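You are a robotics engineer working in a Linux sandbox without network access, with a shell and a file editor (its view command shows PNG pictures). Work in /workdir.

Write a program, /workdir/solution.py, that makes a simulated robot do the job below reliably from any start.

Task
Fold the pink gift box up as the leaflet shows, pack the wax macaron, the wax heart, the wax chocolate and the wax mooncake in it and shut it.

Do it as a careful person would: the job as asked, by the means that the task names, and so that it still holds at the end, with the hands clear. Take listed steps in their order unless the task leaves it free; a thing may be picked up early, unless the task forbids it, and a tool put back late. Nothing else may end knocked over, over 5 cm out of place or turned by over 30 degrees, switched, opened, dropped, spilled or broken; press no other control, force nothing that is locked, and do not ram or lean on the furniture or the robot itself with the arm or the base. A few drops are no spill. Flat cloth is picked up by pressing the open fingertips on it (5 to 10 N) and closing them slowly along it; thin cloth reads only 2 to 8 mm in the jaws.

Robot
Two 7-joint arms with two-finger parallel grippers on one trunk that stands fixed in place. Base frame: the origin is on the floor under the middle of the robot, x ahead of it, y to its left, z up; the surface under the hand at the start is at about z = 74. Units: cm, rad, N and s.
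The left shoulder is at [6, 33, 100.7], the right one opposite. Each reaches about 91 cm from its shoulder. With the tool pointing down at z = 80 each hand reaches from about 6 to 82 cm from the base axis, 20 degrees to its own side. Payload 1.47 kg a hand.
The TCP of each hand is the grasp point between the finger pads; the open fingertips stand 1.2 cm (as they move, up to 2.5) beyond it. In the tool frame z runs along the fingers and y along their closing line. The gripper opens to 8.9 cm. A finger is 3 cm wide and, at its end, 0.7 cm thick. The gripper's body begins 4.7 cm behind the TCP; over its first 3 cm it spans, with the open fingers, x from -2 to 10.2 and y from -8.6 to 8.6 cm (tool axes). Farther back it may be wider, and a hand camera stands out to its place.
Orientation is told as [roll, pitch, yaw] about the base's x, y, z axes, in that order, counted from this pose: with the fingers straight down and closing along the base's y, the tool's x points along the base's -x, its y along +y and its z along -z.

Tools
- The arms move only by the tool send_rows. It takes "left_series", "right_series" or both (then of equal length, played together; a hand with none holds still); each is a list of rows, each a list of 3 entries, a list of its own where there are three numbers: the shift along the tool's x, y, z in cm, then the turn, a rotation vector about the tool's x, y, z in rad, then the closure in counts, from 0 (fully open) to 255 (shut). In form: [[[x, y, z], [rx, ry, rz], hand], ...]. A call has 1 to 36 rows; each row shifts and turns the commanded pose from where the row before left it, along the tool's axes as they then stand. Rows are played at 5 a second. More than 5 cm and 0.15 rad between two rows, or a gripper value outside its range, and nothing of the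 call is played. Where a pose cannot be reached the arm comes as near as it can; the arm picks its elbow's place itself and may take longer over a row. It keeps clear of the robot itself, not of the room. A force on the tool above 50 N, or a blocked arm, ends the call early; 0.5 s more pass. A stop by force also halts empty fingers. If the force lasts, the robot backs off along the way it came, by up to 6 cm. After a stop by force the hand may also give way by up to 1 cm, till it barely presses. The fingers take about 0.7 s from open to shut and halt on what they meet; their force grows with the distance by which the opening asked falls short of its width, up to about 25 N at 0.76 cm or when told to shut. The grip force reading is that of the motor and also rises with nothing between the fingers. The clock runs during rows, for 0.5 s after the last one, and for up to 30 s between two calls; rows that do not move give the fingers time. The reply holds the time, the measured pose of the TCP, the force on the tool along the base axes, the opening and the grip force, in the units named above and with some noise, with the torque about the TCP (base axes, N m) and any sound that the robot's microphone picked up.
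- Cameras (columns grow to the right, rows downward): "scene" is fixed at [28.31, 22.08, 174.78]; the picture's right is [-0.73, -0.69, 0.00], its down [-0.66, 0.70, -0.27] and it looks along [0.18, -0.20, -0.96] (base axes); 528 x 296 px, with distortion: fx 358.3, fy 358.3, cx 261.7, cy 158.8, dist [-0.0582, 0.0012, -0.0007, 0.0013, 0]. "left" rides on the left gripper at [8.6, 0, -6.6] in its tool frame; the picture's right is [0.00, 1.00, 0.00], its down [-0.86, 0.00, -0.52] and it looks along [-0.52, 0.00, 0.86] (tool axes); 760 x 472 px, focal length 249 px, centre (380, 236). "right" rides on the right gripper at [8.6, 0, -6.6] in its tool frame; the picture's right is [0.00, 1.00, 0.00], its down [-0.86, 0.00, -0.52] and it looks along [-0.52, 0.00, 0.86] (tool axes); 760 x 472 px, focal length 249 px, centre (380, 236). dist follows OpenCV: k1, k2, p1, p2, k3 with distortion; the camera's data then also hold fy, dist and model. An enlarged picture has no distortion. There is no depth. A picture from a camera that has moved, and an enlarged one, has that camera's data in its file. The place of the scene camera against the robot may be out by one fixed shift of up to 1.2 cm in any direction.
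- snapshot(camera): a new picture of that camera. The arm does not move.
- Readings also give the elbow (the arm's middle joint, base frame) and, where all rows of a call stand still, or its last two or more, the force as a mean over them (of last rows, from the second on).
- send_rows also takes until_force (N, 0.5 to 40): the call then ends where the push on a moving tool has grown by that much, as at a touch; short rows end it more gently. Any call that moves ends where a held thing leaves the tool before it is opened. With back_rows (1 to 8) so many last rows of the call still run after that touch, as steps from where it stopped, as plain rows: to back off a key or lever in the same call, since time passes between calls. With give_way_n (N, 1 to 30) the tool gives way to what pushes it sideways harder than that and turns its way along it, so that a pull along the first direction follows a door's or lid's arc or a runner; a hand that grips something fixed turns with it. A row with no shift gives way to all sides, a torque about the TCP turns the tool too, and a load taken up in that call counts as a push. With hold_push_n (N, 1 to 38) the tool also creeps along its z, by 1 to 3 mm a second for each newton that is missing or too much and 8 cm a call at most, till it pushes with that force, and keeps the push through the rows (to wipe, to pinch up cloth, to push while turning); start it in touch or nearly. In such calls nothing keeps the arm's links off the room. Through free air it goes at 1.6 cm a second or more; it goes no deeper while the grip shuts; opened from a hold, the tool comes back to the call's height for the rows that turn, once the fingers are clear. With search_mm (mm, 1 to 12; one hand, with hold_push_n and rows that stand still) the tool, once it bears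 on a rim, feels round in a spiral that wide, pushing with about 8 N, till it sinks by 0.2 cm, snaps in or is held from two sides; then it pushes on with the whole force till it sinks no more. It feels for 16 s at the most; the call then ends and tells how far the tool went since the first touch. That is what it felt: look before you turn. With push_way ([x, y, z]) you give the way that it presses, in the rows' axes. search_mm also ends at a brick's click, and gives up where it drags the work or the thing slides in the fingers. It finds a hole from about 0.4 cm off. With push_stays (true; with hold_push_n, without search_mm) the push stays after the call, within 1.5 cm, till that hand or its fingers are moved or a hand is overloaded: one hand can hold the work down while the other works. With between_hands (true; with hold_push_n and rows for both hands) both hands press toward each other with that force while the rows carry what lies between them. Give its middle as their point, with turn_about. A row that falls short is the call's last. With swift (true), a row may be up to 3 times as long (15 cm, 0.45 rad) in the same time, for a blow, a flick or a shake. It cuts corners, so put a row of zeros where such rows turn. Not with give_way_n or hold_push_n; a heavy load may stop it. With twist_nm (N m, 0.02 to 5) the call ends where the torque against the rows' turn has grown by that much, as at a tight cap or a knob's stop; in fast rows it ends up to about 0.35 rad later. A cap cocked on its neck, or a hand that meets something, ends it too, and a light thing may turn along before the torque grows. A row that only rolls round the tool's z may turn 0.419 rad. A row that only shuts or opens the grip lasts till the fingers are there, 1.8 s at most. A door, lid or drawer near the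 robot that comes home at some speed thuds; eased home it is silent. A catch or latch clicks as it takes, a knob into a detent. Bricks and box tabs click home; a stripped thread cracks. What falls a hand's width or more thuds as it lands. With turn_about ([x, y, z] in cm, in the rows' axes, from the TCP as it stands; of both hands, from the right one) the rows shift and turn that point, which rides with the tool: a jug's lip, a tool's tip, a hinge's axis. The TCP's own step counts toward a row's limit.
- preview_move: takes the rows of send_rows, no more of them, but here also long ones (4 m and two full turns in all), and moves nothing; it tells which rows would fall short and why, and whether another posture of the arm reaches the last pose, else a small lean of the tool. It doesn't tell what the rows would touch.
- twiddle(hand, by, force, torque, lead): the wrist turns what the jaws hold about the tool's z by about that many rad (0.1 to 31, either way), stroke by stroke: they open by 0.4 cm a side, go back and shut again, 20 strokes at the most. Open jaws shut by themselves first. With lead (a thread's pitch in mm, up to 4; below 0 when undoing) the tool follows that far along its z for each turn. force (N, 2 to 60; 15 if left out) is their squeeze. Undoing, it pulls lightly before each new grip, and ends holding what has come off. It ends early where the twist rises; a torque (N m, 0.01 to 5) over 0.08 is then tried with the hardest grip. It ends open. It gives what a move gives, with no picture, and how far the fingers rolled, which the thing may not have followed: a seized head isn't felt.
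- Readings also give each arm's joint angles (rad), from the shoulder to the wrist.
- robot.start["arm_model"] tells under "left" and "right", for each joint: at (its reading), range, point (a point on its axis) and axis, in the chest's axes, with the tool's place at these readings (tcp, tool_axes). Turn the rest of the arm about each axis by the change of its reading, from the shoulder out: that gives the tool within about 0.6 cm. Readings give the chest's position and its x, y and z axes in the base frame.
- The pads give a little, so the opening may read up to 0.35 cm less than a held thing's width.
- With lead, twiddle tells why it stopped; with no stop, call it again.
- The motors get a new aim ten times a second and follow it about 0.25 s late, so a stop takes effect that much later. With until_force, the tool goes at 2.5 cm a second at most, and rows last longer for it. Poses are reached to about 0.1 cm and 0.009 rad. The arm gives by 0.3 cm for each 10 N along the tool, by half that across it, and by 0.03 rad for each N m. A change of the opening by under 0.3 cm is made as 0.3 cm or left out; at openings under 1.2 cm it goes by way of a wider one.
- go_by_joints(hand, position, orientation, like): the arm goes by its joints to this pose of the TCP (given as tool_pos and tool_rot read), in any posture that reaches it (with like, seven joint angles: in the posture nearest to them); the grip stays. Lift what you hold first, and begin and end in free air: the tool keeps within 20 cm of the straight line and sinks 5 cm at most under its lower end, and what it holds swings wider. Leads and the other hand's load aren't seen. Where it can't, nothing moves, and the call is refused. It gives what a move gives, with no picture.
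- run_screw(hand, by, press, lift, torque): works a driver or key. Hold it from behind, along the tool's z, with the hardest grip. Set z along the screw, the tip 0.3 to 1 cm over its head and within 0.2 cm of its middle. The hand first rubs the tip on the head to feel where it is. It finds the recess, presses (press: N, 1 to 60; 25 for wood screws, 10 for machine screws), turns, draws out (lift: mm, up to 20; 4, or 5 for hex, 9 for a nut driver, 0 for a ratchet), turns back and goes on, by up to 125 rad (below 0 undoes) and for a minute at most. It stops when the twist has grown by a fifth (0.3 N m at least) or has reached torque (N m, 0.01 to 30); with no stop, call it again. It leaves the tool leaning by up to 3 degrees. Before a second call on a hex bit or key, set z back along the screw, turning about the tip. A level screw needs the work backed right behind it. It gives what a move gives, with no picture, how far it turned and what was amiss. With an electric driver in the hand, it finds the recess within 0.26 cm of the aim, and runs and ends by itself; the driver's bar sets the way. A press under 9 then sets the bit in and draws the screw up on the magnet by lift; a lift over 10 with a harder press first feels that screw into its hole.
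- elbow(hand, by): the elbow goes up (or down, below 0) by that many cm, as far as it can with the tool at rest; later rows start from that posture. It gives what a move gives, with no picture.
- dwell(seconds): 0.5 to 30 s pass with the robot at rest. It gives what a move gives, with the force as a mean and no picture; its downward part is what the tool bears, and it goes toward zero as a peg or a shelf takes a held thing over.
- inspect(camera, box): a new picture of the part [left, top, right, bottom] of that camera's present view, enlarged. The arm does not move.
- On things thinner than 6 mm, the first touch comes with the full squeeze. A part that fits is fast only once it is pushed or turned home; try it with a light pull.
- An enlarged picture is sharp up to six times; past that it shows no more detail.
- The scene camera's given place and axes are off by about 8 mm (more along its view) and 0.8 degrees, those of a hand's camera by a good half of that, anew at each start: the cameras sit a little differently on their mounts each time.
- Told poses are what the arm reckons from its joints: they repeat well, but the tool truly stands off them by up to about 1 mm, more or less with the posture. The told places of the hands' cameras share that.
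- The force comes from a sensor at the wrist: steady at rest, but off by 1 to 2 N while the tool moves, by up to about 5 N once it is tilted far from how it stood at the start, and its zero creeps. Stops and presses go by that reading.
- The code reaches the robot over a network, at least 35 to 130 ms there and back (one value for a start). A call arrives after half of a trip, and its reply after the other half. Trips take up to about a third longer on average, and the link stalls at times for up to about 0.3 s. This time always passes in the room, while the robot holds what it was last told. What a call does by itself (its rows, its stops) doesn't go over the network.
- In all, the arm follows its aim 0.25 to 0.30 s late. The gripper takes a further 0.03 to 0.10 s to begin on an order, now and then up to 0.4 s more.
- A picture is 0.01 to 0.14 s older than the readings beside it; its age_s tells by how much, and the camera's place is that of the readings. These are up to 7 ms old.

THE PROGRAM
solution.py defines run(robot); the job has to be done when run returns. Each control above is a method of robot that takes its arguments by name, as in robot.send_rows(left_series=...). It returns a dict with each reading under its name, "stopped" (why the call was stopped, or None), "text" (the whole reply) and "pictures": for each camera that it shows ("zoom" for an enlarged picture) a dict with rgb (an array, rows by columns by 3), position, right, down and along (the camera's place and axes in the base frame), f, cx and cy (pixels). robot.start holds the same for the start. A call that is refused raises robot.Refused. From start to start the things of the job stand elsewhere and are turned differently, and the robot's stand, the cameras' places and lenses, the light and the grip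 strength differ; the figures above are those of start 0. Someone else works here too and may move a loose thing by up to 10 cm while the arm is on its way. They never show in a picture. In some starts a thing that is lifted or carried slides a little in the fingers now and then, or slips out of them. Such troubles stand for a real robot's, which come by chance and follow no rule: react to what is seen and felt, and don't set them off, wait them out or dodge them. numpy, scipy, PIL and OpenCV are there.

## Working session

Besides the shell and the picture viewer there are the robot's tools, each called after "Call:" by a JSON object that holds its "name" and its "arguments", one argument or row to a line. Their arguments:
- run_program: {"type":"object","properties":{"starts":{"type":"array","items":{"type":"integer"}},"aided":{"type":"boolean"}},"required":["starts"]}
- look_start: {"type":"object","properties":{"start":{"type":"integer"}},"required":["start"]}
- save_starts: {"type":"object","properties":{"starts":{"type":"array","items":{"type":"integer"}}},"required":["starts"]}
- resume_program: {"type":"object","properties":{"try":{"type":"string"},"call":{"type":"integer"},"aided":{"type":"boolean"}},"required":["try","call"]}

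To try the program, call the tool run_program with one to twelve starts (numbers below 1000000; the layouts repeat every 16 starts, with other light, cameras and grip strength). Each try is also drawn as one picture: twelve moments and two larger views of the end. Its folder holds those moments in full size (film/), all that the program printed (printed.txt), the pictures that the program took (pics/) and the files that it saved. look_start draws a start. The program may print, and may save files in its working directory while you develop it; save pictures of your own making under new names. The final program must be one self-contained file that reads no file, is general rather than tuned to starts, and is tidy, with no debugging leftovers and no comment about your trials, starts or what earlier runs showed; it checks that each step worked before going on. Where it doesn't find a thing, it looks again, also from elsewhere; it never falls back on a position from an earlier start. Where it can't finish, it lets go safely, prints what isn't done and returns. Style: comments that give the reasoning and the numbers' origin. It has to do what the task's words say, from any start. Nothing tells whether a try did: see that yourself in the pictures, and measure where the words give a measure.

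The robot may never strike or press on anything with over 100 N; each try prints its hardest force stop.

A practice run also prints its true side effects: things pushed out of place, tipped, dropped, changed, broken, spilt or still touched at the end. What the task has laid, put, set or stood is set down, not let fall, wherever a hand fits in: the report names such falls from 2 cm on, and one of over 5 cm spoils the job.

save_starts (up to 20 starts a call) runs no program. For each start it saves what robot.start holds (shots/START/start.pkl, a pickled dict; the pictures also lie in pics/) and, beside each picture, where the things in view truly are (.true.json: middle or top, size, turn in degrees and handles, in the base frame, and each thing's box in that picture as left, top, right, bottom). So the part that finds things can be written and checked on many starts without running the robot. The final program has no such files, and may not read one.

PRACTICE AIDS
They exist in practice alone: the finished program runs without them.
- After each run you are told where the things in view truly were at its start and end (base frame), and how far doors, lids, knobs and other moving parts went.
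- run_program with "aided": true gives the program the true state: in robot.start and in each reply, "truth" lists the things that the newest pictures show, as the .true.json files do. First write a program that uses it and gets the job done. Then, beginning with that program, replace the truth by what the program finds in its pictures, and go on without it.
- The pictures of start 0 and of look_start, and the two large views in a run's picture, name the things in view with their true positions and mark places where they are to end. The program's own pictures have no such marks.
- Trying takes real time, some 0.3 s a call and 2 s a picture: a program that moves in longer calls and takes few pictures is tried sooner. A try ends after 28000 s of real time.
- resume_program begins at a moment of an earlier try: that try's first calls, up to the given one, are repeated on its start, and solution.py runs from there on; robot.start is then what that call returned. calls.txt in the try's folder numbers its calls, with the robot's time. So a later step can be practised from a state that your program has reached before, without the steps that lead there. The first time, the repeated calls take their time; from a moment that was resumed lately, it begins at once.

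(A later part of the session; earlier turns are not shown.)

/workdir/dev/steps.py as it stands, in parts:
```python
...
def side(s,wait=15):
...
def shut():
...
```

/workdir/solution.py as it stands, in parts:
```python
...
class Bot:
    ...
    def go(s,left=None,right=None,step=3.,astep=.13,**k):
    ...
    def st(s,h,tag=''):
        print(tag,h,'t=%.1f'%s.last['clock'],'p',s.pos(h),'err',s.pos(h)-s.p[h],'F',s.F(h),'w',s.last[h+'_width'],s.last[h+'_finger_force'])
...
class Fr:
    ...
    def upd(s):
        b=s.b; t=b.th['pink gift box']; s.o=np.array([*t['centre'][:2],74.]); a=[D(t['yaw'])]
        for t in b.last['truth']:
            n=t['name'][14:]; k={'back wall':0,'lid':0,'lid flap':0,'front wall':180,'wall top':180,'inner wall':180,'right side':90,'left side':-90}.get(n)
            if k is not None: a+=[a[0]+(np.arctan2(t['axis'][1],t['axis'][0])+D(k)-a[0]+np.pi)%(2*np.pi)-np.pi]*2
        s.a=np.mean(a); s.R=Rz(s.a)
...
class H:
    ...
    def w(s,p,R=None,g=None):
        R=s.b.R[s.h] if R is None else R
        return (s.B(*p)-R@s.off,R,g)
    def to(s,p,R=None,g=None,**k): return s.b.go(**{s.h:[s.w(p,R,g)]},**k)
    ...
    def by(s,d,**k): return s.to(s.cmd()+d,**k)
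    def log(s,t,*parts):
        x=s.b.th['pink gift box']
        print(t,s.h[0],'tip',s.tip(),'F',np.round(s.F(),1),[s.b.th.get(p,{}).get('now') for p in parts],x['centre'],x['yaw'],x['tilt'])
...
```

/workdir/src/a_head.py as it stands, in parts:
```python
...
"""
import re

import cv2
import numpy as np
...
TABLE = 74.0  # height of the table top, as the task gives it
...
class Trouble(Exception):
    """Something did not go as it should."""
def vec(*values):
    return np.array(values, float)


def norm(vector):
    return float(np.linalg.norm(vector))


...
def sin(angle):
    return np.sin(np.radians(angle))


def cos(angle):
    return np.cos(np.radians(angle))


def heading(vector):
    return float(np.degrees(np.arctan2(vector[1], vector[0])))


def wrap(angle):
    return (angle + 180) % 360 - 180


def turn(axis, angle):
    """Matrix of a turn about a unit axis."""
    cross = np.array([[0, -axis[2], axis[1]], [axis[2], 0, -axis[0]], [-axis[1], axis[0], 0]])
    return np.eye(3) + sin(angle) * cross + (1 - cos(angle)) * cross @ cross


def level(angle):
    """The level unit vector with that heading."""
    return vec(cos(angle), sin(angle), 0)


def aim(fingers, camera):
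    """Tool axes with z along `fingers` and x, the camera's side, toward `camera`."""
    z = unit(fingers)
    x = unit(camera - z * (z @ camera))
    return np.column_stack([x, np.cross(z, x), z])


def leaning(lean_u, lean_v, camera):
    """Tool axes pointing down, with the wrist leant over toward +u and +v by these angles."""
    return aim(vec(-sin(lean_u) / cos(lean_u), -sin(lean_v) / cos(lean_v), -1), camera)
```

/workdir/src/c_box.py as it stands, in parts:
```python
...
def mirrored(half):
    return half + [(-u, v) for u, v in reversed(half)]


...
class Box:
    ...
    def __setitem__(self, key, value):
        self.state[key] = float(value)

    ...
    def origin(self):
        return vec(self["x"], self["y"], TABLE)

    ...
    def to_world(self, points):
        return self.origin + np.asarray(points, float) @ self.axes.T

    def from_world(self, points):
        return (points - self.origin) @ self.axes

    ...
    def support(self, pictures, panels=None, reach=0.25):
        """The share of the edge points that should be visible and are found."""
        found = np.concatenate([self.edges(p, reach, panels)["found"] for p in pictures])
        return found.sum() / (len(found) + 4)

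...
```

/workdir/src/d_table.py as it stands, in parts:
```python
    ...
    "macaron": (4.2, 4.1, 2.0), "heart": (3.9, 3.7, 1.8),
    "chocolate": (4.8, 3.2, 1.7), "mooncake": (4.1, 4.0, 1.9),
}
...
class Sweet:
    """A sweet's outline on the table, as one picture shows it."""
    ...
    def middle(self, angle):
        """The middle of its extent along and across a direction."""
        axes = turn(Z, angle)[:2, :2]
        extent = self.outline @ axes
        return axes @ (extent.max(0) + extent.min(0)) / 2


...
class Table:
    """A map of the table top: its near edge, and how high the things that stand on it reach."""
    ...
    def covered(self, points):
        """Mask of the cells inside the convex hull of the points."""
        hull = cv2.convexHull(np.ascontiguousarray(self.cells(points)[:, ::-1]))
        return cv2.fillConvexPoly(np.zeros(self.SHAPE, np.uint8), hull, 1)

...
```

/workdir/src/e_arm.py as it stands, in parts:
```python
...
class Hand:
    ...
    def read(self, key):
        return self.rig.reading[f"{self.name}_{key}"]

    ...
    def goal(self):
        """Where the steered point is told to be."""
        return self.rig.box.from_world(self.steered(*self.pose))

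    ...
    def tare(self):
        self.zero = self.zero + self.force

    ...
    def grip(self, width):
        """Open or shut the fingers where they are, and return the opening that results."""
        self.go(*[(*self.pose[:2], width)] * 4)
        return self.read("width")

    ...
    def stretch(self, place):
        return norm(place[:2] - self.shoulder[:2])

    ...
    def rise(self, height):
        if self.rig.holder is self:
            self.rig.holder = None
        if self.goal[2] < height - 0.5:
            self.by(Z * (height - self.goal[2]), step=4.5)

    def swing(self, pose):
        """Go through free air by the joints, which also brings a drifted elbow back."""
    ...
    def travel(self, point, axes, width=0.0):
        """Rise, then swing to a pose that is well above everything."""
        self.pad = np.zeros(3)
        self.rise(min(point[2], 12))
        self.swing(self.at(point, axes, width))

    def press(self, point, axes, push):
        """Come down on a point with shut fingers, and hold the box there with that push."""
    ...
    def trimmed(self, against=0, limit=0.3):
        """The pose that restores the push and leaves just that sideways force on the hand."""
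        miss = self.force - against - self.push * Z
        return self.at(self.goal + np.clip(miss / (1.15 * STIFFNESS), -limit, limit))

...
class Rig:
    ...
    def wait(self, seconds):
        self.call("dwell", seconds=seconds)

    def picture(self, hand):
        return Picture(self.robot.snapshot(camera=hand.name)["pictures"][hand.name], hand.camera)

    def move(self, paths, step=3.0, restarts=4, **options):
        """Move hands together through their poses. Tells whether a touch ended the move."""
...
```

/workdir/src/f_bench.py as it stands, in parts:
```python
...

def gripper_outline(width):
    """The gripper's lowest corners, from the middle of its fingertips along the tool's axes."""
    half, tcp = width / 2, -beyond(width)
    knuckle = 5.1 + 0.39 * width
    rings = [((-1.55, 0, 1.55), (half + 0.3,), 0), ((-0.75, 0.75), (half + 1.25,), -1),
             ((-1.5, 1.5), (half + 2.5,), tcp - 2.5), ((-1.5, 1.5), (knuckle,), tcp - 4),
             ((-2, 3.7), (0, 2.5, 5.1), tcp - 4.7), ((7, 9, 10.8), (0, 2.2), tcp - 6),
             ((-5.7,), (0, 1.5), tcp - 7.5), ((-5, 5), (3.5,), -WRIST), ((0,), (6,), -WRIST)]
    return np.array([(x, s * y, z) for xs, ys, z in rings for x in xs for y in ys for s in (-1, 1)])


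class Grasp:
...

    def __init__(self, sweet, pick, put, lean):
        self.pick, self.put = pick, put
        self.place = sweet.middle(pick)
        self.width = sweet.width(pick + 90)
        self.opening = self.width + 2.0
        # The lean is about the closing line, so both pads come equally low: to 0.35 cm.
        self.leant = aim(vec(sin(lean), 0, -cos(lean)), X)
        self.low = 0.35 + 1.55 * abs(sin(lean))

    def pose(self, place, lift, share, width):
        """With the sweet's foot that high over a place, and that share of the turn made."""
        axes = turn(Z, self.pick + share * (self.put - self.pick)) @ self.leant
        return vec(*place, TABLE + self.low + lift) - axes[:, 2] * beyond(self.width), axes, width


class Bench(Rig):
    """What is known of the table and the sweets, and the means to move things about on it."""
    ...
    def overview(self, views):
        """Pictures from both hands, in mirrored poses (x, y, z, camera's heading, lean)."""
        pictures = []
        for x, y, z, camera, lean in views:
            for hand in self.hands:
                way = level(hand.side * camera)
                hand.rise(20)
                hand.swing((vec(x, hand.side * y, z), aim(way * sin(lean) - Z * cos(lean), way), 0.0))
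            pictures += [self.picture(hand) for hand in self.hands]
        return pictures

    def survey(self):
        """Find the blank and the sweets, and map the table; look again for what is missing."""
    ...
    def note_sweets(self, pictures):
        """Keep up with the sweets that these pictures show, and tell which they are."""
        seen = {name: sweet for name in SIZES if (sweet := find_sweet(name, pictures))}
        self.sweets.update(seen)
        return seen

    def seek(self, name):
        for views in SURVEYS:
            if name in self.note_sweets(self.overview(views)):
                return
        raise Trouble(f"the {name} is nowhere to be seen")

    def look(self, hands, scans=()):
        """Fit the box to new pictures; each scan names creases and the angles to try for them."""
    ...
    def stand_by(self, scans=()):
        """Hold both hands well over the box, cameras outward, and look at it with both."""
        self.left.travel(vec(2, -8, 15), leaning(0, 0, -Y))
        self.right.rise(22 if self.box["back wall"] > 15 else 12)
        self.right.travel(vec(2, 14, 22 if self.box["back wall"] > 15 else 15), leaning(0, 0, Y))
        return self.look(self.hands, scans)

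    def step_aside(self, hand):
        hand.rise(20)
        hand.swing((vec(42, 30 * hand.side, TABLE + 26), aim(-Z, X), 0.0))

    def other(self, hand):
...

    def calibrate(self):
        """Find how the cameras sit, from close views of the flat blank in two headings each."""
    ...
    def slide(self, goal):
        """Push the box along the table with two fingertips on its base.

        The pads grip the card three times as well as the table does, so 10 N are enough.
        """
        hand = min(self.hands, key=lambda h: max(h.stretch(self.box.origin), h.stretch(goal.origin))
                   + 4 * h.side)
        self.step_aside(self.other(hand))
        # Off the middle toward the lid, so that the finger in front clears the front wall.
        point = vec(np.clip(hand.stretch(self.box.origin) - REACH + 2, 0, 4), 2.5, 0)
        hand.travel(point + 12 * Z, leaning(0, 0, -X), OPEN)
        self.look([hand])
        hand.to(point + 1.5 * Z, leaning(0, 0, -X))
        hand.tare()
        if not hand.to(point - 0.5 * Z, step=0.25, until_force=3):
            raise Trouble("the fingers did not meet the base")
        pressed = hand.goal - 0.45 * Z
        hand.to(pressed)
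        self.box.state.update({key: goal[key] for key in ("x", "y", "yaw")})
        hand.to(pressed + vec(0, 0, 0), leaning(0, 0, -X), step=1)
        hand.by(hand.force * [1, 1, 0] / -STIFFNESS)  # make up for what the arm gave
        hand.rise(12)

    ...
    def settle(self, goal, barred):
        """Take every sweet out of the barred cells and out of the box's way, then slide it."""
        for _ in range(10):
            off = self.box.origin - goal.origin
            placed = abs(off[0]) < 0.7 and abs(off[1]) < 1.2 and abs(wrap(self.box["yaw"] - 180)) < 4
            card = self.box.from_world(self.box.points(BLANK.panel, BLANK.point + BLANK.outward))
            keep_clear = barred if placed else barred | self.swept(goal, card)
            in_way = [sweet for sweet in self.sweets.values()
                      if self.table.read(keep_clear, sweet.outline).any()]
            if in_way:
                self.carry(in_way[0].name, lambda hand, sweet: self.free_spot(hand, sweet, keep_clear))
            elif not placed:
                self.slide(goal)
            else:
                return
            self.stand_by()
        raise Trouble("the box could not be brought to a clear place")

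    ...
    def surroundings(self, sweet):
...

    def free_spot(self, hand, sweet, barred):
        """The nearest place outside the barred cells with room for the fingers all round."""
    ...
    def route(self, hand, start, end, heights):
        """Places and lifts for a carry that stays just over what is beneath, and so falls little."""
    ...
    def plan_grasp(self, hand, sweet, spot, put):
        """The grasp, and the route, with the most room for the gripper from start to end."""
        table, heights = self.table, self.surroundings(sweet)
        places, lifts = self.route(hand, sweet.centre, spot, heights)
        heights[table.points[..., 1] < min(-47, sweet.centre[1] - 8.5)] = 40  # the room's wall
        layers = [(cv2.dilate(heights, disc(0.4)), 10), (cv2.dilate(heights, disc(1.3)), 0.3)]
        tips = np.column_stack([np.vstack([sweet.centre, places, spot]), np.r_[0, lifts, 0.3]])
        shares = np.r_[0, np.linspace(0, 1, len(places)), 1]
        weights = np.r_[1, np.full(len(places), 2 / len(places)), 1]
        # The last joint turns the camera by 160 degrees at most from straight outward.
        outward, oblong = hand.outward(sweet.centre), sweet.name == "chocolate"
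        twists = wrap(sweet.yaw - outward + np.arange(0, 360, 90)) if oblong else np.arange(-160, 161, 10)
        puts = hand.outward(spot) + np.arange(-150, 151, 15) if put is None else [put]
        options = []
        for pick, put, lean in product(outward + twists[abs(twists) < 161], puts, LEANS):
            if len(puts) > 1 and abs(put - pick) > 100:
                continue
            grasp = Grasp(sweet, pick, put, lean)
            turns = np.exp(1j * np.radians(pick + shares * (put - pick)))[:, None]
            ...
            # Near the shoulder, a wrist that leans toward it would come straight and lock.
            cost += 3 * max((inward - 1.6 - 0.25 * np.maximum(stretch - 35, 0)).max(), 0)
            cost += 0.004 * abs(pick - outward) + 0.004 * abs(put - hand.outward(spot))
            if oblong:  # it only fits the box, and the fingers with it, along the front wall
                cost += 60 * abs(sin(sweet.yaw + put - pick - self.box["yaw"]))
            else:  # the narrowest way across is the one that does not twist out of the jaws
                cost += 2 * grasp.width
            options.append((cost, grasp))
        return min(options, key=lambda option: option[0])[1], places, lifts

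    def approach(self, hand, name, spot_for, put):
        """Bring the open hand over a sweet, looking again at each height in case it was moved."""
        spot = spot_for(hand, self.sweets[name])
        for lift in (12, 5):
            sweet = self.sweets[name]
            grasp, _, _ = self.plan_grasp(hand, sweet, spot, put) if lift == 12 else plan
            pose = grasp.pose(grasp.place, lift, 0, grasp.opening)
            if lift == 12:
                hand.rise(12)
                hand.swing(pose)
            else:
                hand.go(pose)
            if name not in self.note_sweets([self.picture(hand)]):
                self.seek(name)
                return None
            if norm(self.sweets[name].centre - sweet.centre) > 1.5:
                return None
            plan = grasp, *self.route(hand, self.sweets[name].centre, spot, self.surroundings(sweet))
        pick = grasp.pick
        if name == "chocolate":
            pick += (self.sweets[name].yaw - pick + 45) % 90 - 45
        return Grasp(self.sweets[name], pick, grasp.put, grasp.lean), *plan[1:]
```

```bash
cd /workdir; python3 - <<'E'
s=open('src/f_bench.py').read()
s=s[:s.index('    def approach(')]
s=s.replace('''def gripper_outline(width):''','''# Views of the whole table: TCP x, y, z, the camera's heading and the lean, for the left hand.
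# The first of a pair shows the near edge and the blank, the second the table's two ends.
SURVEYS = (((46, 19, 98, 180, 10), (54, 24, 100, -90, 0)),
           ((44, 30, 104, 140, 0), (60, 17, 102, -50, 0)))
LEANS = (0, 12, -12, 24, -24, 34, -34)  # a leaning hand reaches farther


def gripper_outline(width):''')
a=s.index('    def __init__(self, sweet, pick, put, lean):'); b=s.index('    def pose(self, place, lift')
s=s[:a]+'''    def __init__(self, sweet, pick, put, lean):
        self.pick, self.put = pick, put
        # The lean is about the closing line, so both pads come equally low: to 0.35 cm.
        self.leant = aim(vec(sin(lean), 0, -cos(lean)), X)
        self.low = 0.35 + 1.55 * abs(sin(lean))
        self.aim_at(sweet)

    def aim_at(self, sweet):
        if sweet.name == "chocolate":  # square to its sides
            self.pick += (sweet.yaw - self.pick + 45) % 90 - 45
        self.place = sweet.middle(self.pick)
        self.width = sweet.width(self.pick + 90)
        self.opening = self.width + 1.8

'''+s[b:]
s=s.replace('''        hand.rise(20)
        hand.swing((vec(42, 30 * hand.side, TABLE + 26), aim(-Z, X), 0.0))
''','''        place = vec(42, 30 * hand.side, TABLE + 26)
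        if norm(hand.pose[0] - place) > 1:
            hand.rise(20)
            hand.swing((place, aim(-Z, X), 0.0))
''')
s=s.replace('''        hand.to(pressed + vec(0, 0, 0), leaning(0, 0, -X), step=1)
        hand.by(hand.force * [1, 1, 0] / -STIFFNESS)  # make up for what the arm gave
''','''        hand.to(pressed, leaning(0, 0, -X), step=1)
        hand.by((pressed - hand.tip) * [1, 1, 0])  # make up for what the arm gave
''')
s=s.replace('''        """The grasp, and the route, with the most room''','''        """The grasp with the most room''')
s=s.replace('''        return min(options, key=lambda option: option[0])[1], places, lifts
''','''        return min(options, key=lambda option: option[0])[1]
''')
s=s.replace('''self.carry(in_way[0].name, lambda hand, sweet: self.free_spot(hand, sweet, keep_clear))''','''self.carry(in_way[0].name, barred=keep_clear)''')
s+='''    def pick_up(self, hand, name, spot, put):
        """Grip a sweet, looking at it twice on the way down. Returns the grasp if that worked."""
        sweet = self.sweets[name]
        grasp = self.plan_grasp(hand, sweet, spot, put)
        hand.pad = np.zeros(3)
        hand.rise(12)
        hand.swing(grasp.pose(grasp.place, 12, 0, grasp.opening))
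        for lift in (5, 0):
            if name not in self.note_sweets([self.picture(hand)]):
                self.seek(name)
                return None
            if norm(self.sweets[name].centre - sweet.centre) > 1.5:
                return None  # it has been moved, so the plan no longer holds
            grasp.aim_at(self.sweets[name])
            on_card = 0.3 * (0 < self.table.read(self.surroundings(sweet), grasp.place) < 1)
            hand.go(grasp.pose(grasp.place, max(lift, 2.6), 0, grasp.opening))
        if hand.go(grasp.pose(grasp.place, on_card, 0, grasp.opening), step=0.6, until_force=5):
            if hand.tip[2] > grasp.low + 0.6:
                return None  # a finger came down on something
        if abs(hand.grip(0.0) - grasp.width) > 1.1:
            hand.grip(grasp.opening)
            return None
        return grasp

    def put_down(self, hand, name, grasp, spot):
        """Carry the gripped sweet low over the table and set it down by touch."""
        places, lifts = self.route(hand, grasp.place, spot, self.surroundings(self.sweets[name]))
        shares = np.linspace(0, 1, len(places))
        width = hand.read("width")
        self.carrier = hand
        try:
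            hand.go(*[grasp.pose(*stop, 0.0) for stop in zip(places, lifts, shares)], step=1.6)
            if hand.read("width") > 2:
                width = hand.read("width")
                hand.go(grasp.pose(spot, -0.3, 1, 0.0), step=0.4, until_force=3)
        except Trouble:
            if hand.read("width") > 2:  # still held, so the stop was not a slip
                self.lower_load()
        self.carrier = None
        hand.grip(width + 0.8)

    def lower_load(self):
        """Bring a held sweet straight down until it bears on something."""
        self.carrier.by(-Z * self.carrier.goal[2], step=0.4, until_force=3)

    def carry(self, name, barred=None, slot=None):
        """Take a sweet out of the barred cells, or lay it in a slot of the box."""
        for _ in range(7):
            sweet = self.sweets[name]
            if slot is None:
                hand = min(self.hands, key=lambda hand: hand.stretch(sweet.centre))
                spot, put = self.free_spot(hand, sweet, barred), None
            else:  # from the front, the camera away from the lid and the jaws along the wall
                hand, spot = self.left, self.box.to_world(slot)[:2]
                put = wrap(self.box["yaw"] - 90)
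            self.step_aside(self.other(hand))
            grasp = self.pick_up(hand, name, spot, put)
            if grasp:
                self.put_down(hand, name, grasp, spot)
            hand.rise(9)
            if grasp:
                if slot is not None:  # from here the front wall hides nothing
                    hand.to(vec(slot[0] / 2, 3, 13), leaning(0, 0, -Y), 0.0)
                if name not in self.note_sweets([self.picture(hand)]):
                    self.seek(name)
                if norm(self.sweets[name].centre - spot) < (1.2 if slot is not None else 2.5):
                    return
        raise Trouble(f"the {name} could not be carried to its place")
'''
open('src/f_bench.py','w').write(s)
s=open('src/a_head.py').read()
s=s.replace("import re\n","import re\nfrom itertools import product\n")
open('src/a_head.py','w').write(s)
E
cat > src/g_fold.py <<'E'


# ---------------------------------------------------------------------------- folding

# A crease springs back to about 0.6 of the angle at which it has been held for 15 s (to 0.5
# without the wait), so every panel is folded well past where it is to stand.
SETTING_TIME = 15
ENDS = {"far": -1, "near": 1}


class Arc:
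    """Points about a crease of the base, in the upright plane through the middle of its panel."""

    def __init__(self, crease, out, length):
        self.crease, self.out, self.length = crease, out, length

    def __call__(self, more, angle, rise=0.0):
        """That much farther from the crease than the panel's edge is, and that much higher."""
        return self.crease + (self.length + more) * self.radial(angle) + rise * Z

    def radial(self, angle):
        return self.out * cos(angle) + Z * sin(angle)


def hold_base(hand):
    """Press the base on the table with the hand leant far away, to leave the other its room."""
    point, lean = (vec(0, -1, 1.1), -33) if hand.side > 0 else (vec(0, 2.5, 1.1), 36)
    axes = leaning(0, lean, -hand.side * Y)
    hand.travel(point + vec(0, -4 * hand.side, 11), axes)
    hand.press(point, axes, 20)


def lift_edge(bench, hand, arc, camera, push):
    """Raise a panel that lies flat, by its cut edge.

    No finger gets under 0.3 cm of card. But a pad that presses on the cut edge, toward the
    crease, carries the edge up by friction. The push is kept up by feel along the arc.
    """
    holder, out = bench.holder, arc.out
    hand.pad = out
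    hand.to(arc(0.6, 0, 2.5), leaning(*5 * out[:2], camera), 4.4)
    hand.tare()
    hand.to(arc(0.6, 0, -0.15), step=0.5)
    hand.to(arc(-0.5, 0, -0.15), step=0.25)
    gripping, reached = False, 0
    for _ in range(45):
        tip = hand.tip - arc.crease
        angle = heading((tip @ out, tip[2]))
        radial, force = arc.radial(angle), hand.force
        if (gripping and force @ radial < 1.5) or tip @ radial < arc.length - 1.5:
            break  # the edge has slid off the pad
        reached = angle
        if angle > 40:
            break
        lack = push * (1 if angle < 25 else 0.85) - force @ radial
        if gripping:
            step = min(0.5 + 0.1 * (angle > 4), arc.length * (0.07 if angle < 20 else 0.1)) * (lack < 2)
        else:  # first take the fingertip's weight off the table
            step = 0.05 * np.clip(force[2] - 2, -2, 4)
            gripping = lack < 1.2 and force[2] < 4
        shift = arc.radial(angle + 90) * step - radial * np.clip(lack / 13, -0.2, 0.4)
        # The table's friction bears 4 N of the push, and the holding hand the rest.
        borne = -out * max(0, min(push, force @ out + 3) - 4)
        bench.move({hand: [hand.at(hand.goal + shift)], holder: [holder.trimmed(borne)]})

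    # Let the panel spring back, then come under its raised edge with the pad's face.
    axes = leaning(*12 * out[:2], camera)
    bench.move({hand: [hand.at(arc(0.1, 0.9 * reached, 0.1)), hand.at(arc(0.7, 0.7 * reached, 0.3)),
                       hand.at(arc(0.7, 0, 1), axes), hand.at(arc(0.4, 0, 0.2), axes)],
                holder: [holder.trimmed()]}, step=0.7)
    touched, stride = False, min(arc.length / 4, 2.2)
    for _ in range(30):
        tip, felt = hand.tip - arc.crease, hand.force @ out
        if tip[2] > 0.55 * arc.length - 1.1 or (felt < 0.7 if touched else tip @ out < 0.7 * arc.length):
            break
        touched |= felt > 2
        inward = np.clip((0.65 * push - felt) / 15 + 0.12 * stride * touched, 0, 0.5 * stride)
        hand.by(0.28 * stride * touched * Z - inward * out)


def fold_sides(bench):
    """Leaflet step 2: both sides up."""
    box, hand = bench.box, bench.right
    hold_base(bench.left)
    for end, sign in ENDS.items():
        if box[end + " side"] > 72:
            continue
        hand.pad = np.zeros(3)
        hand.along([vec(0, 12, 12), vec(12 * sign, 3, 10)])
        bench.look([hand])
        arc = Arc(vec(7.65 * sign, 1, 0), sign * X, 3.95)
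        if box[end + " side"] < 35:
            lift_edge(bench, hand, arc, Y, 10)
            hand.along([arc(0, 75, -0.8), arc(0, 90, -0.8), arc(0, 60, -0.8), arc(0.3, 35, -0.3),
                        arc(0.3, 20, 3)], step=0.8)
        # An open finger curls under a push on its back, so the rest is done with shut ones,
        # whose middle is 0.55 cm from their back.
        arc.crease = arc.crease + 0.55 * arc.out
        hand.pad = np.zeros(3)
        hand.to(arc(0.3, 20, 3), leaning(0, 0, Y), 0.0)
        # The ears meet the flat walls at 135 degrees; the side follows the finger to about 143.
        hand.along([arc(0.2, 20)] + [arc(0, angle, -0.7) for angle in range(36, 91, 6)]
                   + [arc(-0.7, angle, 0.15 - 0.15 * cos(angle)) for angle in (100, 112, 123, 135)])
        hand.along([arc(-0.7, angle, 0.28) for angle in (142, 149, 156)], step=0.25)
        bench.wait(SETTING_TIME)
        hand.along([arc(-0.75, angle, 0.2) for angle in (140, 125, 110, 95, 85)]
                   + [arc(-0.35, 75, -0.3), arc(0.65, 60, -0.3), arc(0.65, 60, 4)])
        box[end + " side"], box[end + " back ear"], box[end + " front ear"] = 85, -10, -10


def fold_ears(bench):
    """Leaflet step 3: all four ears in, each swept round by the hand on its own side."""
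    box = bench.box
    for hand, wall in ((bench.right, "back"), (bench.left, "front")):
        way = -hand.side
        due = [end for end in ENDS if box[f"{end} {wall} ear"] < 60]
        if not due:
            continue
        hand.travel(vec(0, 13 * way, 12), leaning(0, 0, way * Y))
        hold_base(bench.other(hand))
        for end in due:
            sign = ENDS[end]

            def behind(angle, gap=0.0, height=0.65):
                """Where the shut fingers touch the ear's back, 3.6 cm from its crease."""
                along = vec(-sign * sin(angle), way * cos(angle), 0)
                back = vec(sign * cos(angle), way * sin(angle), 0)
                bulk = max(abs(back) @ [0.55, 1.55, 0], abs(back) @ [1.25, 0.75, 0])  # pad or rib
                return vec(7.65 * sign, 5.6 * way, height) + 3.6 * along + (bulk + HALF + gap) * back

            hand.to(behind(0, 2.1, 7))
            bench.look([hand])
            hand.along([behind(0, 2.1, 7), behind(0, 2.1)]
                       + [behind(angle) for angle in (*range(0, 91, 10), 100, 114, 128, 142, 156)]
                       + [behind(angle) for angle in np.linspace(156, 55, 8)]
                       + [behind(55, 0.5), behind(55, 0.5, 7), vec(0, 13 * way, 12)])
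            box[f"{end} {wall} ear"] = 79
        bench.other(hand).rise(12)


def on_inner_wall(angle, reach):
    """A point on the back of the inner wall, turned that far over the upright front wall."""
    top = min(angle, 90)
    crease = vec(0, -5.9 + 0.7 * sin(top), 4.05 + 0.7 * cos(top))
    return crease + reach * vec(0, sin(angle), cos(angle)) + HALF * vec(0, -cos(angle), sin(angle))


def fold_front(bench):
    """Leaflet steps 4 and 5: the front wall up, and rolled over the ears until its tabs click."""
    box, hand = bench.box, bench.left
    hand.travel(vec(0, -12, 12), leaning(0, 0, -Y))
    hold_base(bench.right)
    # Sides that lean out lift the ears' corners into the wall top's way, so set them upright.
    for sign in ENDS.values():
        hand.along([vec(11 * sign, -2, 8), vec(10.5 * sign, -2, 3)])
        hand.to(vec(8.45 * sign, -2, 3), step=0.5)
        hand.along([vec(10.5 * sign, -2, 3), vec(10.5 * sign, -2, 8)], step=1.5)
    hand.to(vec(0, -14, 10), leaning(0, 0, -X))
    bench.look([hand])
    arc = Arc(-5.9 * Y, -Y, 8.3)
    if box["front wall"] < 30:
        lift_edge(bench, hand, arc, -X, 6.5)
        hand.along([arc(0, angle, -1) + 0.25 * min(1, 3 - angle / 30) * Y for angle in range(38, 91, 4)])
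        # The same pad starts the two upper creases, which the jaws alone could not.
        hand.to(hand.goal, width=2.8)
        hand.along([on_inner_wall(angle, 2.9) for angle in (10, 20, 30, 40, 50, 60, 45, 30, 15)]
                   + [vec(0, -8, 7.3), vec(0, -13.5, 10.3)])
    # Now the outer finger keeps the front wall up, while the inner one rolls the rest over it.
    hand.pad = Y
    hand.to(vec(0, -11, 8.5), leaning(0, -48, -X), 5.0)
    hand.to(vec(0, -10, 6.6))
    hand.to(vec(0, -6, 6.8), step=1)
    for angle in (30, 45, 60, 75, 90, 105, 120, 135, 150, 165, 180, 184):
        point = on_inner_wall(angle, 3 - max(0, angle - 120) / 200)
        jaws = point - vec(0, -6.1, min(2.2, point[2]))
        lean, width = (48, 5.0) if angle <= 60 else (heading(jaws[1:]), norm(jaws))
        hand.to(point, leaning(0, -lean, -X), width)
    box["front wall"], box["wall top"], box["inner wall"] = 90, 45, 117
    if not 1.1 < hand.read("width") < 2.6:
        raise Trouble("the inner wall did not roll over")
    seat_tabs(bench)


def seat_tabs(bench):
    """Press the wall top down while the jaws guide the inner wall's tabs to their slots."""
    left, right = bench.hands
    left.pad = np.zeros(3)
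    left.to(vec(0, -5.1, 1.9), width=2.2)
    # The jaws move to the far tab and lean away, to make room for the other hand.
    left.to(vec(-4.2, -5.15, 2), leaning(-8, 0, -X), step=1)
    left.to(vec(-4.2, -5.35, 2), width=1.6)
    right.rise(3)
    right.along([vec(3, 4, 7), vec(6, 1, 8)])
    right.to(vec(6, -5.4, 7), leaning(9, 4, Y))
    bench.clicked = False
    right.press(vec(6, -5.4, 4.8), leaning(9, 4, Y), 20)
    for width, push in ((1.3, 22), (1.0, 22), (1.0, 32), (1.6, 32)):
        left.go(*[left.at(vec(-4.2, -6.05 + min(width, 1.3) / 2, 2), width=width)] * 3)
        right.push = push
        for _ in range(2):
            right.go(right.trimmed())
    seated = bench.clicked or right.tip[2] < 4.4
    right.by(Z * 1.5, step=0.4)
    right.rise(12)
    left.grip(3.0)
    left.rise(12)
    if not seated:
        raise Trouble("the tabs did not click into their slots")
    bench.box["wall top"] = bench.box["inner wall"] = 90
    for end in ENDS:
        bench.box[end + " side"] = bench.box[end + " front ear"] = 89
E
cat > src/h_lid.py <<'E'


# ---------------------------------------------------------------------------- the lid

FRONT_FOOT = vec(0, -6.05, 0)  # the tray tips about this edge


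def lid_frame(back_wall, lid=0.0, tip=0.0):
    """The lid crease's middle and the lid's axes (u, along it, off its inner face)."""
    crease = vec(0, 5.9, HALF) + turn(X, back_wall) @ vec(0, 3.9, 0)
    return FRONT_FOOT + turn(X, tip) @ (crease - FRONT_FOOT), turn(X, tip + back_wall + lid)


def pinch_front(bench):
    """Hold the tray by its double front wall, which is 1 cm thick."""
    hand = bench.left
    hand.travel(vec(0, -5.5, 12), leaning(0, 0, -X), 3.0)
    bench.look([hand])
    hand.along([vec(0, -5.5, 6), vec(0, -5.5, 1.8)])
    if not 0.6 < hand.grip(0.0) < 1.4:
        raise Trouble("the front wall is not in the jaws")


def raise_back_wall(bench):
    """Leaflet step 6: the back wall up, with the lid.

    A push on the lid's far edge only bends the lid's own crease. So the tray is tipped until
    the lid stands in the air, and the other hand takes it by its faces and turns it.
    """
    left, right = bench.hands
    most = 35

    def tray(tip):
        place = FRONT_FOOT + turn(X, tip) @ (vec(0, -5.5, 1.8) - FRONT_FOOT)
        return left.at(place, turn(X, tip) @ leaning(0, 0, -X))

    def on_lid(angle, tip, along=8.8, width=None):
        crease, axes = lid_frame(angle, 0, tip)
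        return right.at(crease + along * axes[:, 1], axes @ aim(-Y, -X), width)

    start = max(bench.box["back wall"], 0)
    most = max(most - start, 0)
    right.travel(vec(2, 20, 24), leaning(0, 0, -X))
    pinch_front(bench)
    right.swing(on_lid(start, most, 17, 5.0))
    left.go(*map(tray, np.linspace(0, most, 8)))
    right.go(on_lid(start, most))
    if not 0.1 < right.grip(0.0) < 0.7:
        raise Trouble("the lid is not in the jaws")
    angles = np.linspace(start, 90, 19)
    tips = np.maximum(most - 0.78 * (angles - start), 0)
    bench.move({left: list(map(tray, tips)), right: list(map(on_lid, angles, tips))})
    bench.wait(SETTING_TIME)
    right.go(*[on_lid(angle, 0) for angle in range(85, 54, -5)])
    right.grip(4.0)
    right.go(on_lid(53, 0, 17))
    bench.box["back wall"] = 46
    left.grip(3.0)


def fold_wing(bench, sign):
    """Roll a wing up between the pads, then sweep it on and squeeze it against the lid."""
    hand, rest = bench.right, bench.box["back wall"]
    held = rest + 11  # the lid is lifted off its rest, so that it follows the hand without play

    def on_wing(angle, back_wall, along=7.6, width=None):
        crease, axes = lid_frame(back_wall)
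        out = vec(sign * cos(angle), 0, sin(angle))
        fingers = -cos(10) * Y - sin(10) * out
        point = vec(7.25 * sign, 7.6, 0) + 2.3 * out - fingers * (along - 7.6)
        return hand.at(crease + axes @ point, axes @ aim(fingers, -sign * out), width)

    def astride(back_wall, inset, slant, width, along=7.6):
        """One pad's edge under the lid, `inset` from the wing's crease; the other over it."""
        crease, axes = lid_frame(back_wall)
        across = vec(sign * sin(slant), 0, cos(slant))
        aside = vec(sign * cos(slant), 0, -sin(slant))
        point = vec(sign * (7.25 - inset), along, -HALF) + across * width / 2 + 1.4 * aside
        return hand.at(crease + axes @ point, axes @ aim(-Y, -sign * aside), width)

    def sweep(angle):
        """The upper pad on the wing's back, 2.2 cm from its crease."""
        jaws = 2.2 * level(angle) + HALF * level(angle - 90) + vec(1.7, HALF, 0)
        return astride(held, 1.7, 90 - heading(jaws), norm(jaws))

    name = "near wing" if sign > 0 else "far wing"
    if bench.box[name] < 45:
        start = max(bench.box[name], 0)
        hand.swing(on_wing(start, rest, 17, 5.5))
        hand.go(on_wing(start, rest))
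        if not 0.1 < hand.grip(0.0) < 0.7:
            raise Trouble("the wing is not in the jaws")
        hand.go(*[on_wing(angle, held) for angle in np.linspace(start, 116, 15)])
        bench.wait(SETTING_TIME)
        hand.go(*[on_wing(angle, held) for angle in (100, 90, 80, 70)], on_wing(70, rest + 3))
        hand.grip(3.0)
        hand.go(on_wing(70, rest + 3, 15))
        hand.go(astride(rest - 8, 1.7, 50, 7.0, 15.5))
    else:
        hand.swing(astride(rest - 8, 1.7, 50, 7.0, 17))
    hand.go(astride(rest - 8, 1.7, 50, 7.0), astride(held, 1.7, 50, 7.0))
    for angles in ((55, 70, 85, 85), (100, 115, 130, 130)):
        hand.go(*map(sweep, angles), step=0.7)
    hand.go(astride(held, 2.2, 0, 2.1), astride(held, 3.7, 0, 2.1), step=0.5)
    hand.go(*[astride(held, 3.7, 0, width) for width in (1.6, 1.25, 1.25)])  # to 165 degrees
    bench.wait(SETTING_TIME)
    hand.go(astride(held, 3.5, 0, 2.0), astride(held, 3, 0, 3.0), astride(held, 2.5, 0, 4.5),
            astride(rest - 3, 2.5, 0, 6.0), astride(rest - 3, 2.5, 0, 6.0, 16))
    bench.box[name] = 97


def fold_flap(bench):
    """Crease the flap only part of the way: its spring against the front wall keeps the lid shut."""
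    hand, rest = bench.right, bench.box["back wall"]
    low, top, start = rest - 7, 70, max(bench.box["flap"], 0)

    def on_flap(angle, back_wall, along=0.55, width=None):
        crease, axes = lid_frame(back_wall)
        flap = axes @ turn(X, angle)
        return hand.at(crease + 10.85 * axes[:, 1] + along * flap[:, 1], flap @ aim(-Y, -X), width)

    hand.swing(on_flap(start, rest, 6, 6.0))
    hand.go(on_flap(start, rest))
    if not 0.1 < hand.grip(0.0) < 0.7:
        raise Trouble("the flap is not in the jaws")
    hand.go(*map(on_flap, np.linspace(start, top, 11), np.linspace(rest, low, 11)))
    bench.wait(SETTING_TIME)
    hand.go(*[on_flap(angle, low + 2) for angle in (60, 52, 44)])
    hand.grip(4.0)
    hand.go(on_flap(44, low + 2, 8))
    bench.box["flap"], bench.box["back wall"] = 38, rest - 5


def fold_lid_edges(bench):
    """Leaflet step 7: the lid's two wings and its flap in."""
    bench.right.travel(vec(2, 22, 24), leaning(0, 0, -X))
    pinch_front(bench)
    bench.left.by(-0.5 * Z)  # about 8 N on the table, against the other hand's twisting
    for end in ("near", "far"):
        if bench.box[end + " wing"] < 86:
            fold_wing(bench, ENDS[end])
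    if bench.box["flap"] < 25:
        fold_flap(bench)
    bench.left.by(0.5 * Z)
    bench.left.grip(3.0)


def shut_lid(bench):
    """Leaflet step 8: the lid down, with its flap tucked inside the front wall."""
    left, right = bench.hands
    box, behind = bench.box, leaning(0, 35, -X)

    def on_lid(back_wall, lid, along, gap):
        crease, axes = lid_frame(back_wall, lid)
        return crease + axes @ vec(-1, along, -HALF - gap)

    left.travel(vec(1, -10, 12), leaning(0, -20, -Y))
    left.press(vec(1, -6.3, 4.1), leaning(0, -20, -Y), 15)
    right.rise(22)
    right.travel(vec(-1, 28, 18), behind)
    # The fingers' back raises the lid by its end, and then their tip brings it over.
    right.along([vec(-1, 24, 6)]
                + [on_lid(angle, 0, 10.85, 0) + vec(0, 0.2, -1) for angle in range(25, 91, 5)]
                + [on_lid(90, angle, 9.5 - angle / 16, 0.4) for angle in range(10, 51, 4)])
    # Opened, one finger lies on the lid and the other behind the back wall. So this hand
    # alone keeps the lid down and bears the push on the flap, and the other is free.
    right.pad = -Y
    right.go(*[right.at(on_lid(90, 50, along, -0.12), width=width)
               for along, width in ((5, 0.0), (4, 0.0), (4, 1.5), (4, 3.0), (4, 4.4), (4, 4.4))])
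    bench.holder = None
    left.along([left.goal + vec(0, -0.3, 1.2), vec(1, -11, 7)])
    right.along([on_lid(90, angle, 3.9, -0.12) - shove * Y
                 for angle, shove in ((55, 0), (60, 0), (65, 0.2), (67, 0.4))])
    box["x"], box["y"] = box.to_world(-0.45 * Y)[:2]  # the box now bears on the rear finger
    wanted = right.goal

    def step(edge, lean=0):
        """Move the thin edge of the left fingers, while the right ones are kept where wanted."""
        axes = leaning(0, -lean, -Y)
        hold = right.goal + np.clip(wanted - right.tip, -0.3, 0.3) * [0, 0.8, 0.8]
        bench.move({left: [left.at(edge + 1.55 * axes[:, 0], axes)], right: [right.at(hold)]})

    step(vec(1, -8.85, 5.8))
    hinge = on_lid(90, 66, 10.85, -HALF) * [0, 1, 1] + vec(1, 0.05, 0)
    for angle in (15, 28, 40, 52, 62, 72, 80):
        edge = hinge - 3.15 * vec(0, cos(angle), sin(angle)) - 1.6 * Z
        edge[2] = max(edge[2], 4.55)  # just over the wall top
        step(edge)
    # The flap's tip is now inside the wall. Lower it in, while the finger leans out of the way.
    for lean in (5, 9, 13, 16, 18):
        wanted = wanted + vec(0, -0.04, -0.17)
        step(edge - 0.008 * lean * Y, lean)
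        step(edge - 0.008 * lean * Y, lean)
    left.by(vec(0, -3, 0.5))
    for _ in range(5):
        wanted[2] = max(wanted[2] - 0.25, 4.0)
        step(vec(1, -8, 5.5), 18)
    right.by(vec(0, 1.5, 3))
    box["back wall"], box["lid"], box["flap"] = 87, 93, 86
    # Gripping and pushing have tilted the wall top a little; press it level again.
    right.rise(12)
    bench.step_aside(right)
    left.to(vec(0, -5.6, 8), leaning(0, 0, -X))
    bench.look([left])
    left.press(vec(0, -5.6, 4.2), leaning(0, 0, -X), 28)
    left.by(Z * 1.5, step=0.4)
E
cat > src/i_job.py <<'E'


# ---------------------------------------------------------------------------- the job

# The floor plan of the flat blank with the fingers that work round it.
FOLDING_ROOM = np.array([(u, v, 0) for u, v in mirrored(
    [(3, -17.8), (8.3, -15.3), (12.6, -10.8), (14.6, -4), (14.6, 5), (12.6, 10), (11.3, 20), (6.4, 24.8)])])
# Two rows that keep 0.6 cm or more from where the wings and the flap come down.
SLOTS = {"macaron": vec(-3.2, 2.7, 0), "heart": vec(3.2, 2.7, 0),
         "chocolate": vec(-3.0, -2.0, 0), "mooncake": vec(3.2, -1.9, 0)}


def choose_places(bench):
    """Where the box is to stand for the sides, for the front wall and for the lid."""
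    table, options = bench.table, []
    for x, y in product(np.arange(44, 56, 0.25), (1.5, 0, -2, -4)):
        place, inset = Box(x, y, 180), x - table.edge
        # The near side is lifted from the table or from beyond its edge, but not from the
        # edge itself; and the base's middle has to be well on the table.
        cost = 20 * max(5 - inset, 0) + 20 * max(min(inset - 9.6, 14.2 - inset), 0)
        cost += 10 * max(bench.right.stretch(place.to_world(vec(-15, 1, 0))) - REACH, 0)
        room = table.covered(place.to_world(np.vstack([FOLDING_ROOM, [(-17.5, -6, 0), (-17.5, 8, 0)]])))
        cost += 0.3 * np.sum(room * (table.clutter > 1.5))
        cost += 3 * sum(table.read(room, sweet.outline).any() for sweet in bench.sweets.values())
        cost += (y < 0) + (inset < 9) + 0.03 * abs(x - 50)
        options.append((cost, x, y))
    _, x, y = min(options)
    firm = max(x, table.edge + 9.3)  # the whole tray on the table, to bear the press on its wall
    # Farther to the right, the arm that reaches round the lid would come near the room's wall.
    return Box(x, y, 180), Box(firm, y, 180), Box(firm, max(y, 1), 180)


def lid_room(bench, place):
    """Where no sweet may lie once the lid is up, since the left hand then packs them all."""
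    points = bench.table.points
    u, v = np.moveaxis((points - place.origin[:2]) @ place.axes[:2, :2], -1, 0)
    beyond_reach = np.linalg.norm(points - bench.left.shoulder[:2], axis=2) > REACH + 4.5
    return (v > 0) | ((abs(u) < 14.6) & (v > -7.8)) | ((abs(u) < 1.2) & (v > -16)) | beyond_reach


def each(creases, top):
    """Scans of single creases over all the angles at which they may stand."""
    return [((crease,), [(angle,) for angle in range(-10, top, 8)]) for crease in creases]


def pack(bench):
    for name, slot in SLOTS.items():
        if not is_packed(bench, name):
            bench.carry(name, slot=slot)


def is_packed(bench, name):
    """Within the wings and the flap, as last seen."""
    sweet = bench.sweets[name]
    u, v, _ = bench.box.from_world(vec(*sweet.centre, TABLE))
    return abs(u) < 4.6 and -2.9 < v < 4.0


def repeat(bench, action, scans, done, prepare=None):
    """Do a step until the pictures show that it has worked."""
    for _ in range(4):
        if prepare:
            prepare()
        try:
            action(bench)
            worked = True
        except Trouble as trouble:
            print("Trying again, since", trouble)
            let_go(bench)
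            worked = False
        bench.stand_by(scans)
        if worked and done():
            return
    raise Trouble("it did not work in four tries")


def let_go(bench):
    """Set down what is carried, loosen the jaws and draw both hands back along their fingers."""
    if bench.carrier and bench.carrier.read("width") > 2:
        bench.lower_load()
    bench.holder = bench.carrier = None
    for hand in bench.hands:
        if hand.read("width") > 0.1:
            hand.grip(min(hand.read("width") + 1.5, OPEN))
    for hand in bench.hands:
        if hand.goal[2] < 16:
            hand.by(-6 * hand.pose[1][:, 2] @ bench.box.axes, step=1.5)


def work(bench, steps):
    """Do the whole job, taking each step off the list once it is done."""
    bench.survey()
    box, table = bench.box, bench.table
    first, second, last = choose_places(bench)

    def clear_for_folding(place):
        return lambda: bench.settle(place, table.covered(place.to_world(FOLDING_ROOM)) > 0)

    def at_least(creases, angle):
        return lambda: min(box[crease] for crease in creases) > angle

    clear_for_folding(first)()
    bench.calibrate()
    sides = [end + " side" for end in ENDS]
    repeat(bench, fold_sides, each(sides, 100), at_least(sides, 72), clear_for_folding(first))
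    steps.pop(0)

    ears = [f"{end} {wall} ear" for end in ENDS for wall in ("back", "front")]
    repeat(bench, fold_ears, each(sides + ears, 100), at_least(ears, 60), clear_for_folding(second))
    steps.pop(0)

    front = ("front wall", "wall top", "inner wall")
    states = ([(angle, 0, 0) for angle in range(0, 31, 6)] + [(angle, 18, 2) for angle in range(36, 70, 6)]
              + [(angle, 35, 60) for angle in range(40, 80, 6)] + [(80, 70, 90), (90, 90, 90), (90, 90, 90)])
    repeat(bench, fold_front, [(front, states)], at_least(front[:1], 82), clear_for_folding(second))
    steps.pop(0)

    bench.settle(last, lid_room(bench, last))
    repeat(bench, raise_back_wall, each(["back wall"], 70), at_least(["back wall"], 33))
    steps.pop(0)

    wings = [end + " wing" for end in ENDS]
    repeat(bench, fold_lid_edges, each(["back wall"], 70) + each(wings + ["flap"], 120),
           lambda: at_least(wings, 86)() and box["flap"] > 25)
    steps.pop(0)

    repeat(bench, pack, (), lambda: all(is_packed(bench, name) for name in SLOTS))
    steps.pop(0)

    lid = ("back wall", "lid", "flap")
    states = [(np.interp(angle, [0, 40, 93], [42, 60, 87]), angle, np.interp(angle, [0, 60, 93], [38, 50, 86]))
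              for angle in (*range(0, 91, 6), 93, 93)]
    repeat(bench, shut_lid, [(lid, states)], lambda: abs(box["back wall"] + box["lid"] - 180) < 6)
    steps.pop(0)


def run(robot):
    bench = Bench(robot)
    steps = ["fold the sides up", "fold the ears in", "roll the front wall over", "raise the back wall",
             "fold the wings and the flap in", "pack the sweets", "shut the lid"]
    try:
        work(bench, steps)
        print("The box is folded, packed and shut.")
    except Trouble as trouble:
        print(f"Stopped, since {trouble}. Not done: {'; '.join(steps)}.")
        with suppress(Trouble):
            let_go(bench)
    for hand in bench.hands:
        with suppress(Trouble):
            bench.step_aside(hand)
E
sed -i 's/^from itertools import product/from contextlib import suppress\nfrom itertools import product/' src/a_head.py
cat > dev/dbg.py <<'E'


# ======================= debugging (not part of the final program)
import json as _json, sys as _sys, time as _time, pickle as _pickle, traceback as _tb
np.set_printoptions(precision=2, suppress=True, linewidth=220)
_TH = {}; _LF = open('log.txt', 'w'); _N = [0]
_MAP = {n: 'pink gift box ' + n.replace('near', 'right').replace('far', 'left').replace('wing', 'lid wing').replace('flap', 'lid flap') for n in NAMES[1:]}
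def _ab(n): return ''.join(w[0] for w in n.split()) if ' ' in n else n[:3]
def _log(*a): print(*a, file=_LF, flush=True)
def _say(*a): print(*a); _log('##', *a)
def _where():
    f = _sys._getframe(2); out = []
    while f:
        if f.f_code.co_name not in ('call', 'move', 'go', 'to', 'by', 'along', '_call', '<lambda>', 'run', 'work', '_run', '<module>', '_w', '_look', 'repeat'): out.append('%s:%d' % (f.f_code.co_name, f.f_lineno))
        if f.f_code.co_name in ('run', '_run'): break
        f = f.f_back
    return '<'.join(out[:2])
class _Proxy:
    def __init__(s, r): s.r = r; s.start = r.start; s.Refused = r.Refused; s.bench = None
    def __getattr__(s, k):
        f = getattr(s.r, k)
        def _w(**a):
            try: r = f(**a)
            except s.r.Refused as e: _say('REFUSED', k, _where(), e); raise
            _N[0] += 1; fresh = {}
            for t in r.get('truth') or []: _TH[t['name']] = t; fresh[t['name']] = t
            extra = [l[:170] for l in r['text'].split('\n') if not l.startswith(('left_', 'right_', 'clock', 'chest', 'left joints', 'right joints', 'taken', 'stops so', 'hardest')) and 'as much as was asked' not in l]
            b = s.bench
            if 'clock' in r and b:
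                old = b.reading; b.reading = r; x = _TH.get('pink gift box')
                _log(_N[0], '%.0f' % r['clock'], _where(), k[:4], *['| %s %s F%s w%.2f' % (h.name[0], h.tip, h.force.round(1), h.read('width')) for h in b.hands],
                     '|', x and (x['centre'][:2], x['yaw'], x['tilt']), ' '.join('%s%d' % (_ab(n), round(fresh[m]['now'])) for n, m in _MAP.items() if m in fresh and abs(fresh[m]['now']) > 1.5), *extra)
                b.reading = old
            else: _log(_N[0], _where(), k, a.get('camera'))
            if [l for l in extra if 'click' not in l]: print('  !', _N[0], _where(), *extra)
            return r
        return _w
_look0 = Bench.look
def _look(self, hands, scans=()):
    P = _look0(self, hands, scans); b = self.box; x = _TH.get('pink gift box'); f = _say if scans else _log
    f('look', _N[0], _where(), 's%.2f' % b.support(P), vec(b['x'], b['y'], wrap(b['yaw'] - 180)), 'err' if x else '', vec(b['x'] - x['centre'][0], b['y'] - x['centre'][1], wrap(b['yaw'] - x['yaw'])) if x else '',
      ' '.join('%s%d%s' % (_ab(n), round(b[n]), '/%d' % round(_TH[_MAP[n]]['now']) if _MAP[n] in _TH else '') for c, _ in scans for n in c))
    if scans or len(hands) == 2:
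        self_state = dict(box=dict(b.state), cams=[(h.camera.grey, h.camera.mount) for h in self.hands], sweets={k: s.outline for k, s in self.sweets.items()}, n=_N[0], edge=self.table.edge, clutter=np.float16(self.table.clutter))
        _pickle.dump(self_state, open('state_%03d.pkl' % _N[0], 'wb'))
    return P
Bench.look = _look
def _wrap(cls, name, fmt):
    f0 = getattr(cls, name) if isinstance(cls, type) else globals()[name]
    def _w(*a, **k):
        r = f0(*a, **k); fmt(r, *a, **k); return r
    setattr(cls, name, _w) if isinstance(cls, type) else globals().__setitem__(name, _w)
def _sw(self): return ' '.join('%s%s%s' % (k[:3], s.centre.round(1), (s.centre - _TH['wax ' + k]['centre'][:2]).round(1) if 'wax ' + k in _TH else '') for k, s in self.sweets.items())
_wrap(Bench, 'survey', lambda r, s: _say('survey edge', s.table.edge, vec(s.box['x'], s.box['y'], s.box['yaw']), _sw(s)))
_wrap(Bench, 'calibrate', lambda r, s: _log('cal', [h.camera.mount for h in s.hands]))
_wrap(None, 'choose_places', lambda r, s: _say('places', [(p['x'], p['y']) for p in r] and [(float(p['x']), float(p['y'])) for p in r]))
_wrap(Bench, 'plan_grasp', lambda g, s, h, sw, spot, put: _say('plan', _N[0], h.name, sw.name, sw.centre.round(1), '->', spot.round(1), 'pick %d put %d lean %d' % (g.pick, g.put, np.degrees(np.arcsin(g.leant[0, 2])))))
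_wrap(Bench, 'carry', lambda r, s, *a, **k: _log('carried', _sw(s)))
_wrap(Bench, 'seek', lambda r, s, n: _say('seek', _N[0], n))
_init0 = Bench.__init__
def _init(self, robot): _init0(self, robot); robot.bench = self
Bench.__init__ = _init
def _restore(bench, st):
    bench.box.state.update(st['box']); bench.sweets = {k: Sweet(k, np.array(o)) for k, o in st['sweets'].items()}
    for h, (g, m) in zip(bench.hands, st['cams']): h.camera.grey = np.float32(g); h.camera.mount[:] = m
    t = bench.table = Table.__new__(Table); t.points = t.CORNER + t.CELL * np.moveaxis(np.indices(t.SHAPE), 0, -1); t.edge = st['edge']; t.on_top = t.points[..., 0] > t.edge + 1; t.clutter = np.float32(st['clutter'])
_run0 = run
def run(robot):
    t = _time.time(); p = _Proxy(robot)
    try: globals().get('_test', _run0)(p)
    except Exception: _say(_tb.format_exc()[-900:])
    _say('end calls', _N[0], 'clock', p.bench.reading['clock'], 'real %.0f' % (_time.time() - t))
E
cat > dev/mk.sh <<'E'
#!/bin/sh
# mk.sh            -> final program;  mk.sh dev/dbg.py [test.py] -> with logging
cd /workdir; cat src/[a-z]_*.py "$@" > solution.py; python3 -m py_compile solution.py; python3 -m pyflakes solution.py 2>/dev/null
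E
sh dev/mk.sh dev/dbg.py; wc -l solution.py
```

```text
1745 solution.py
```

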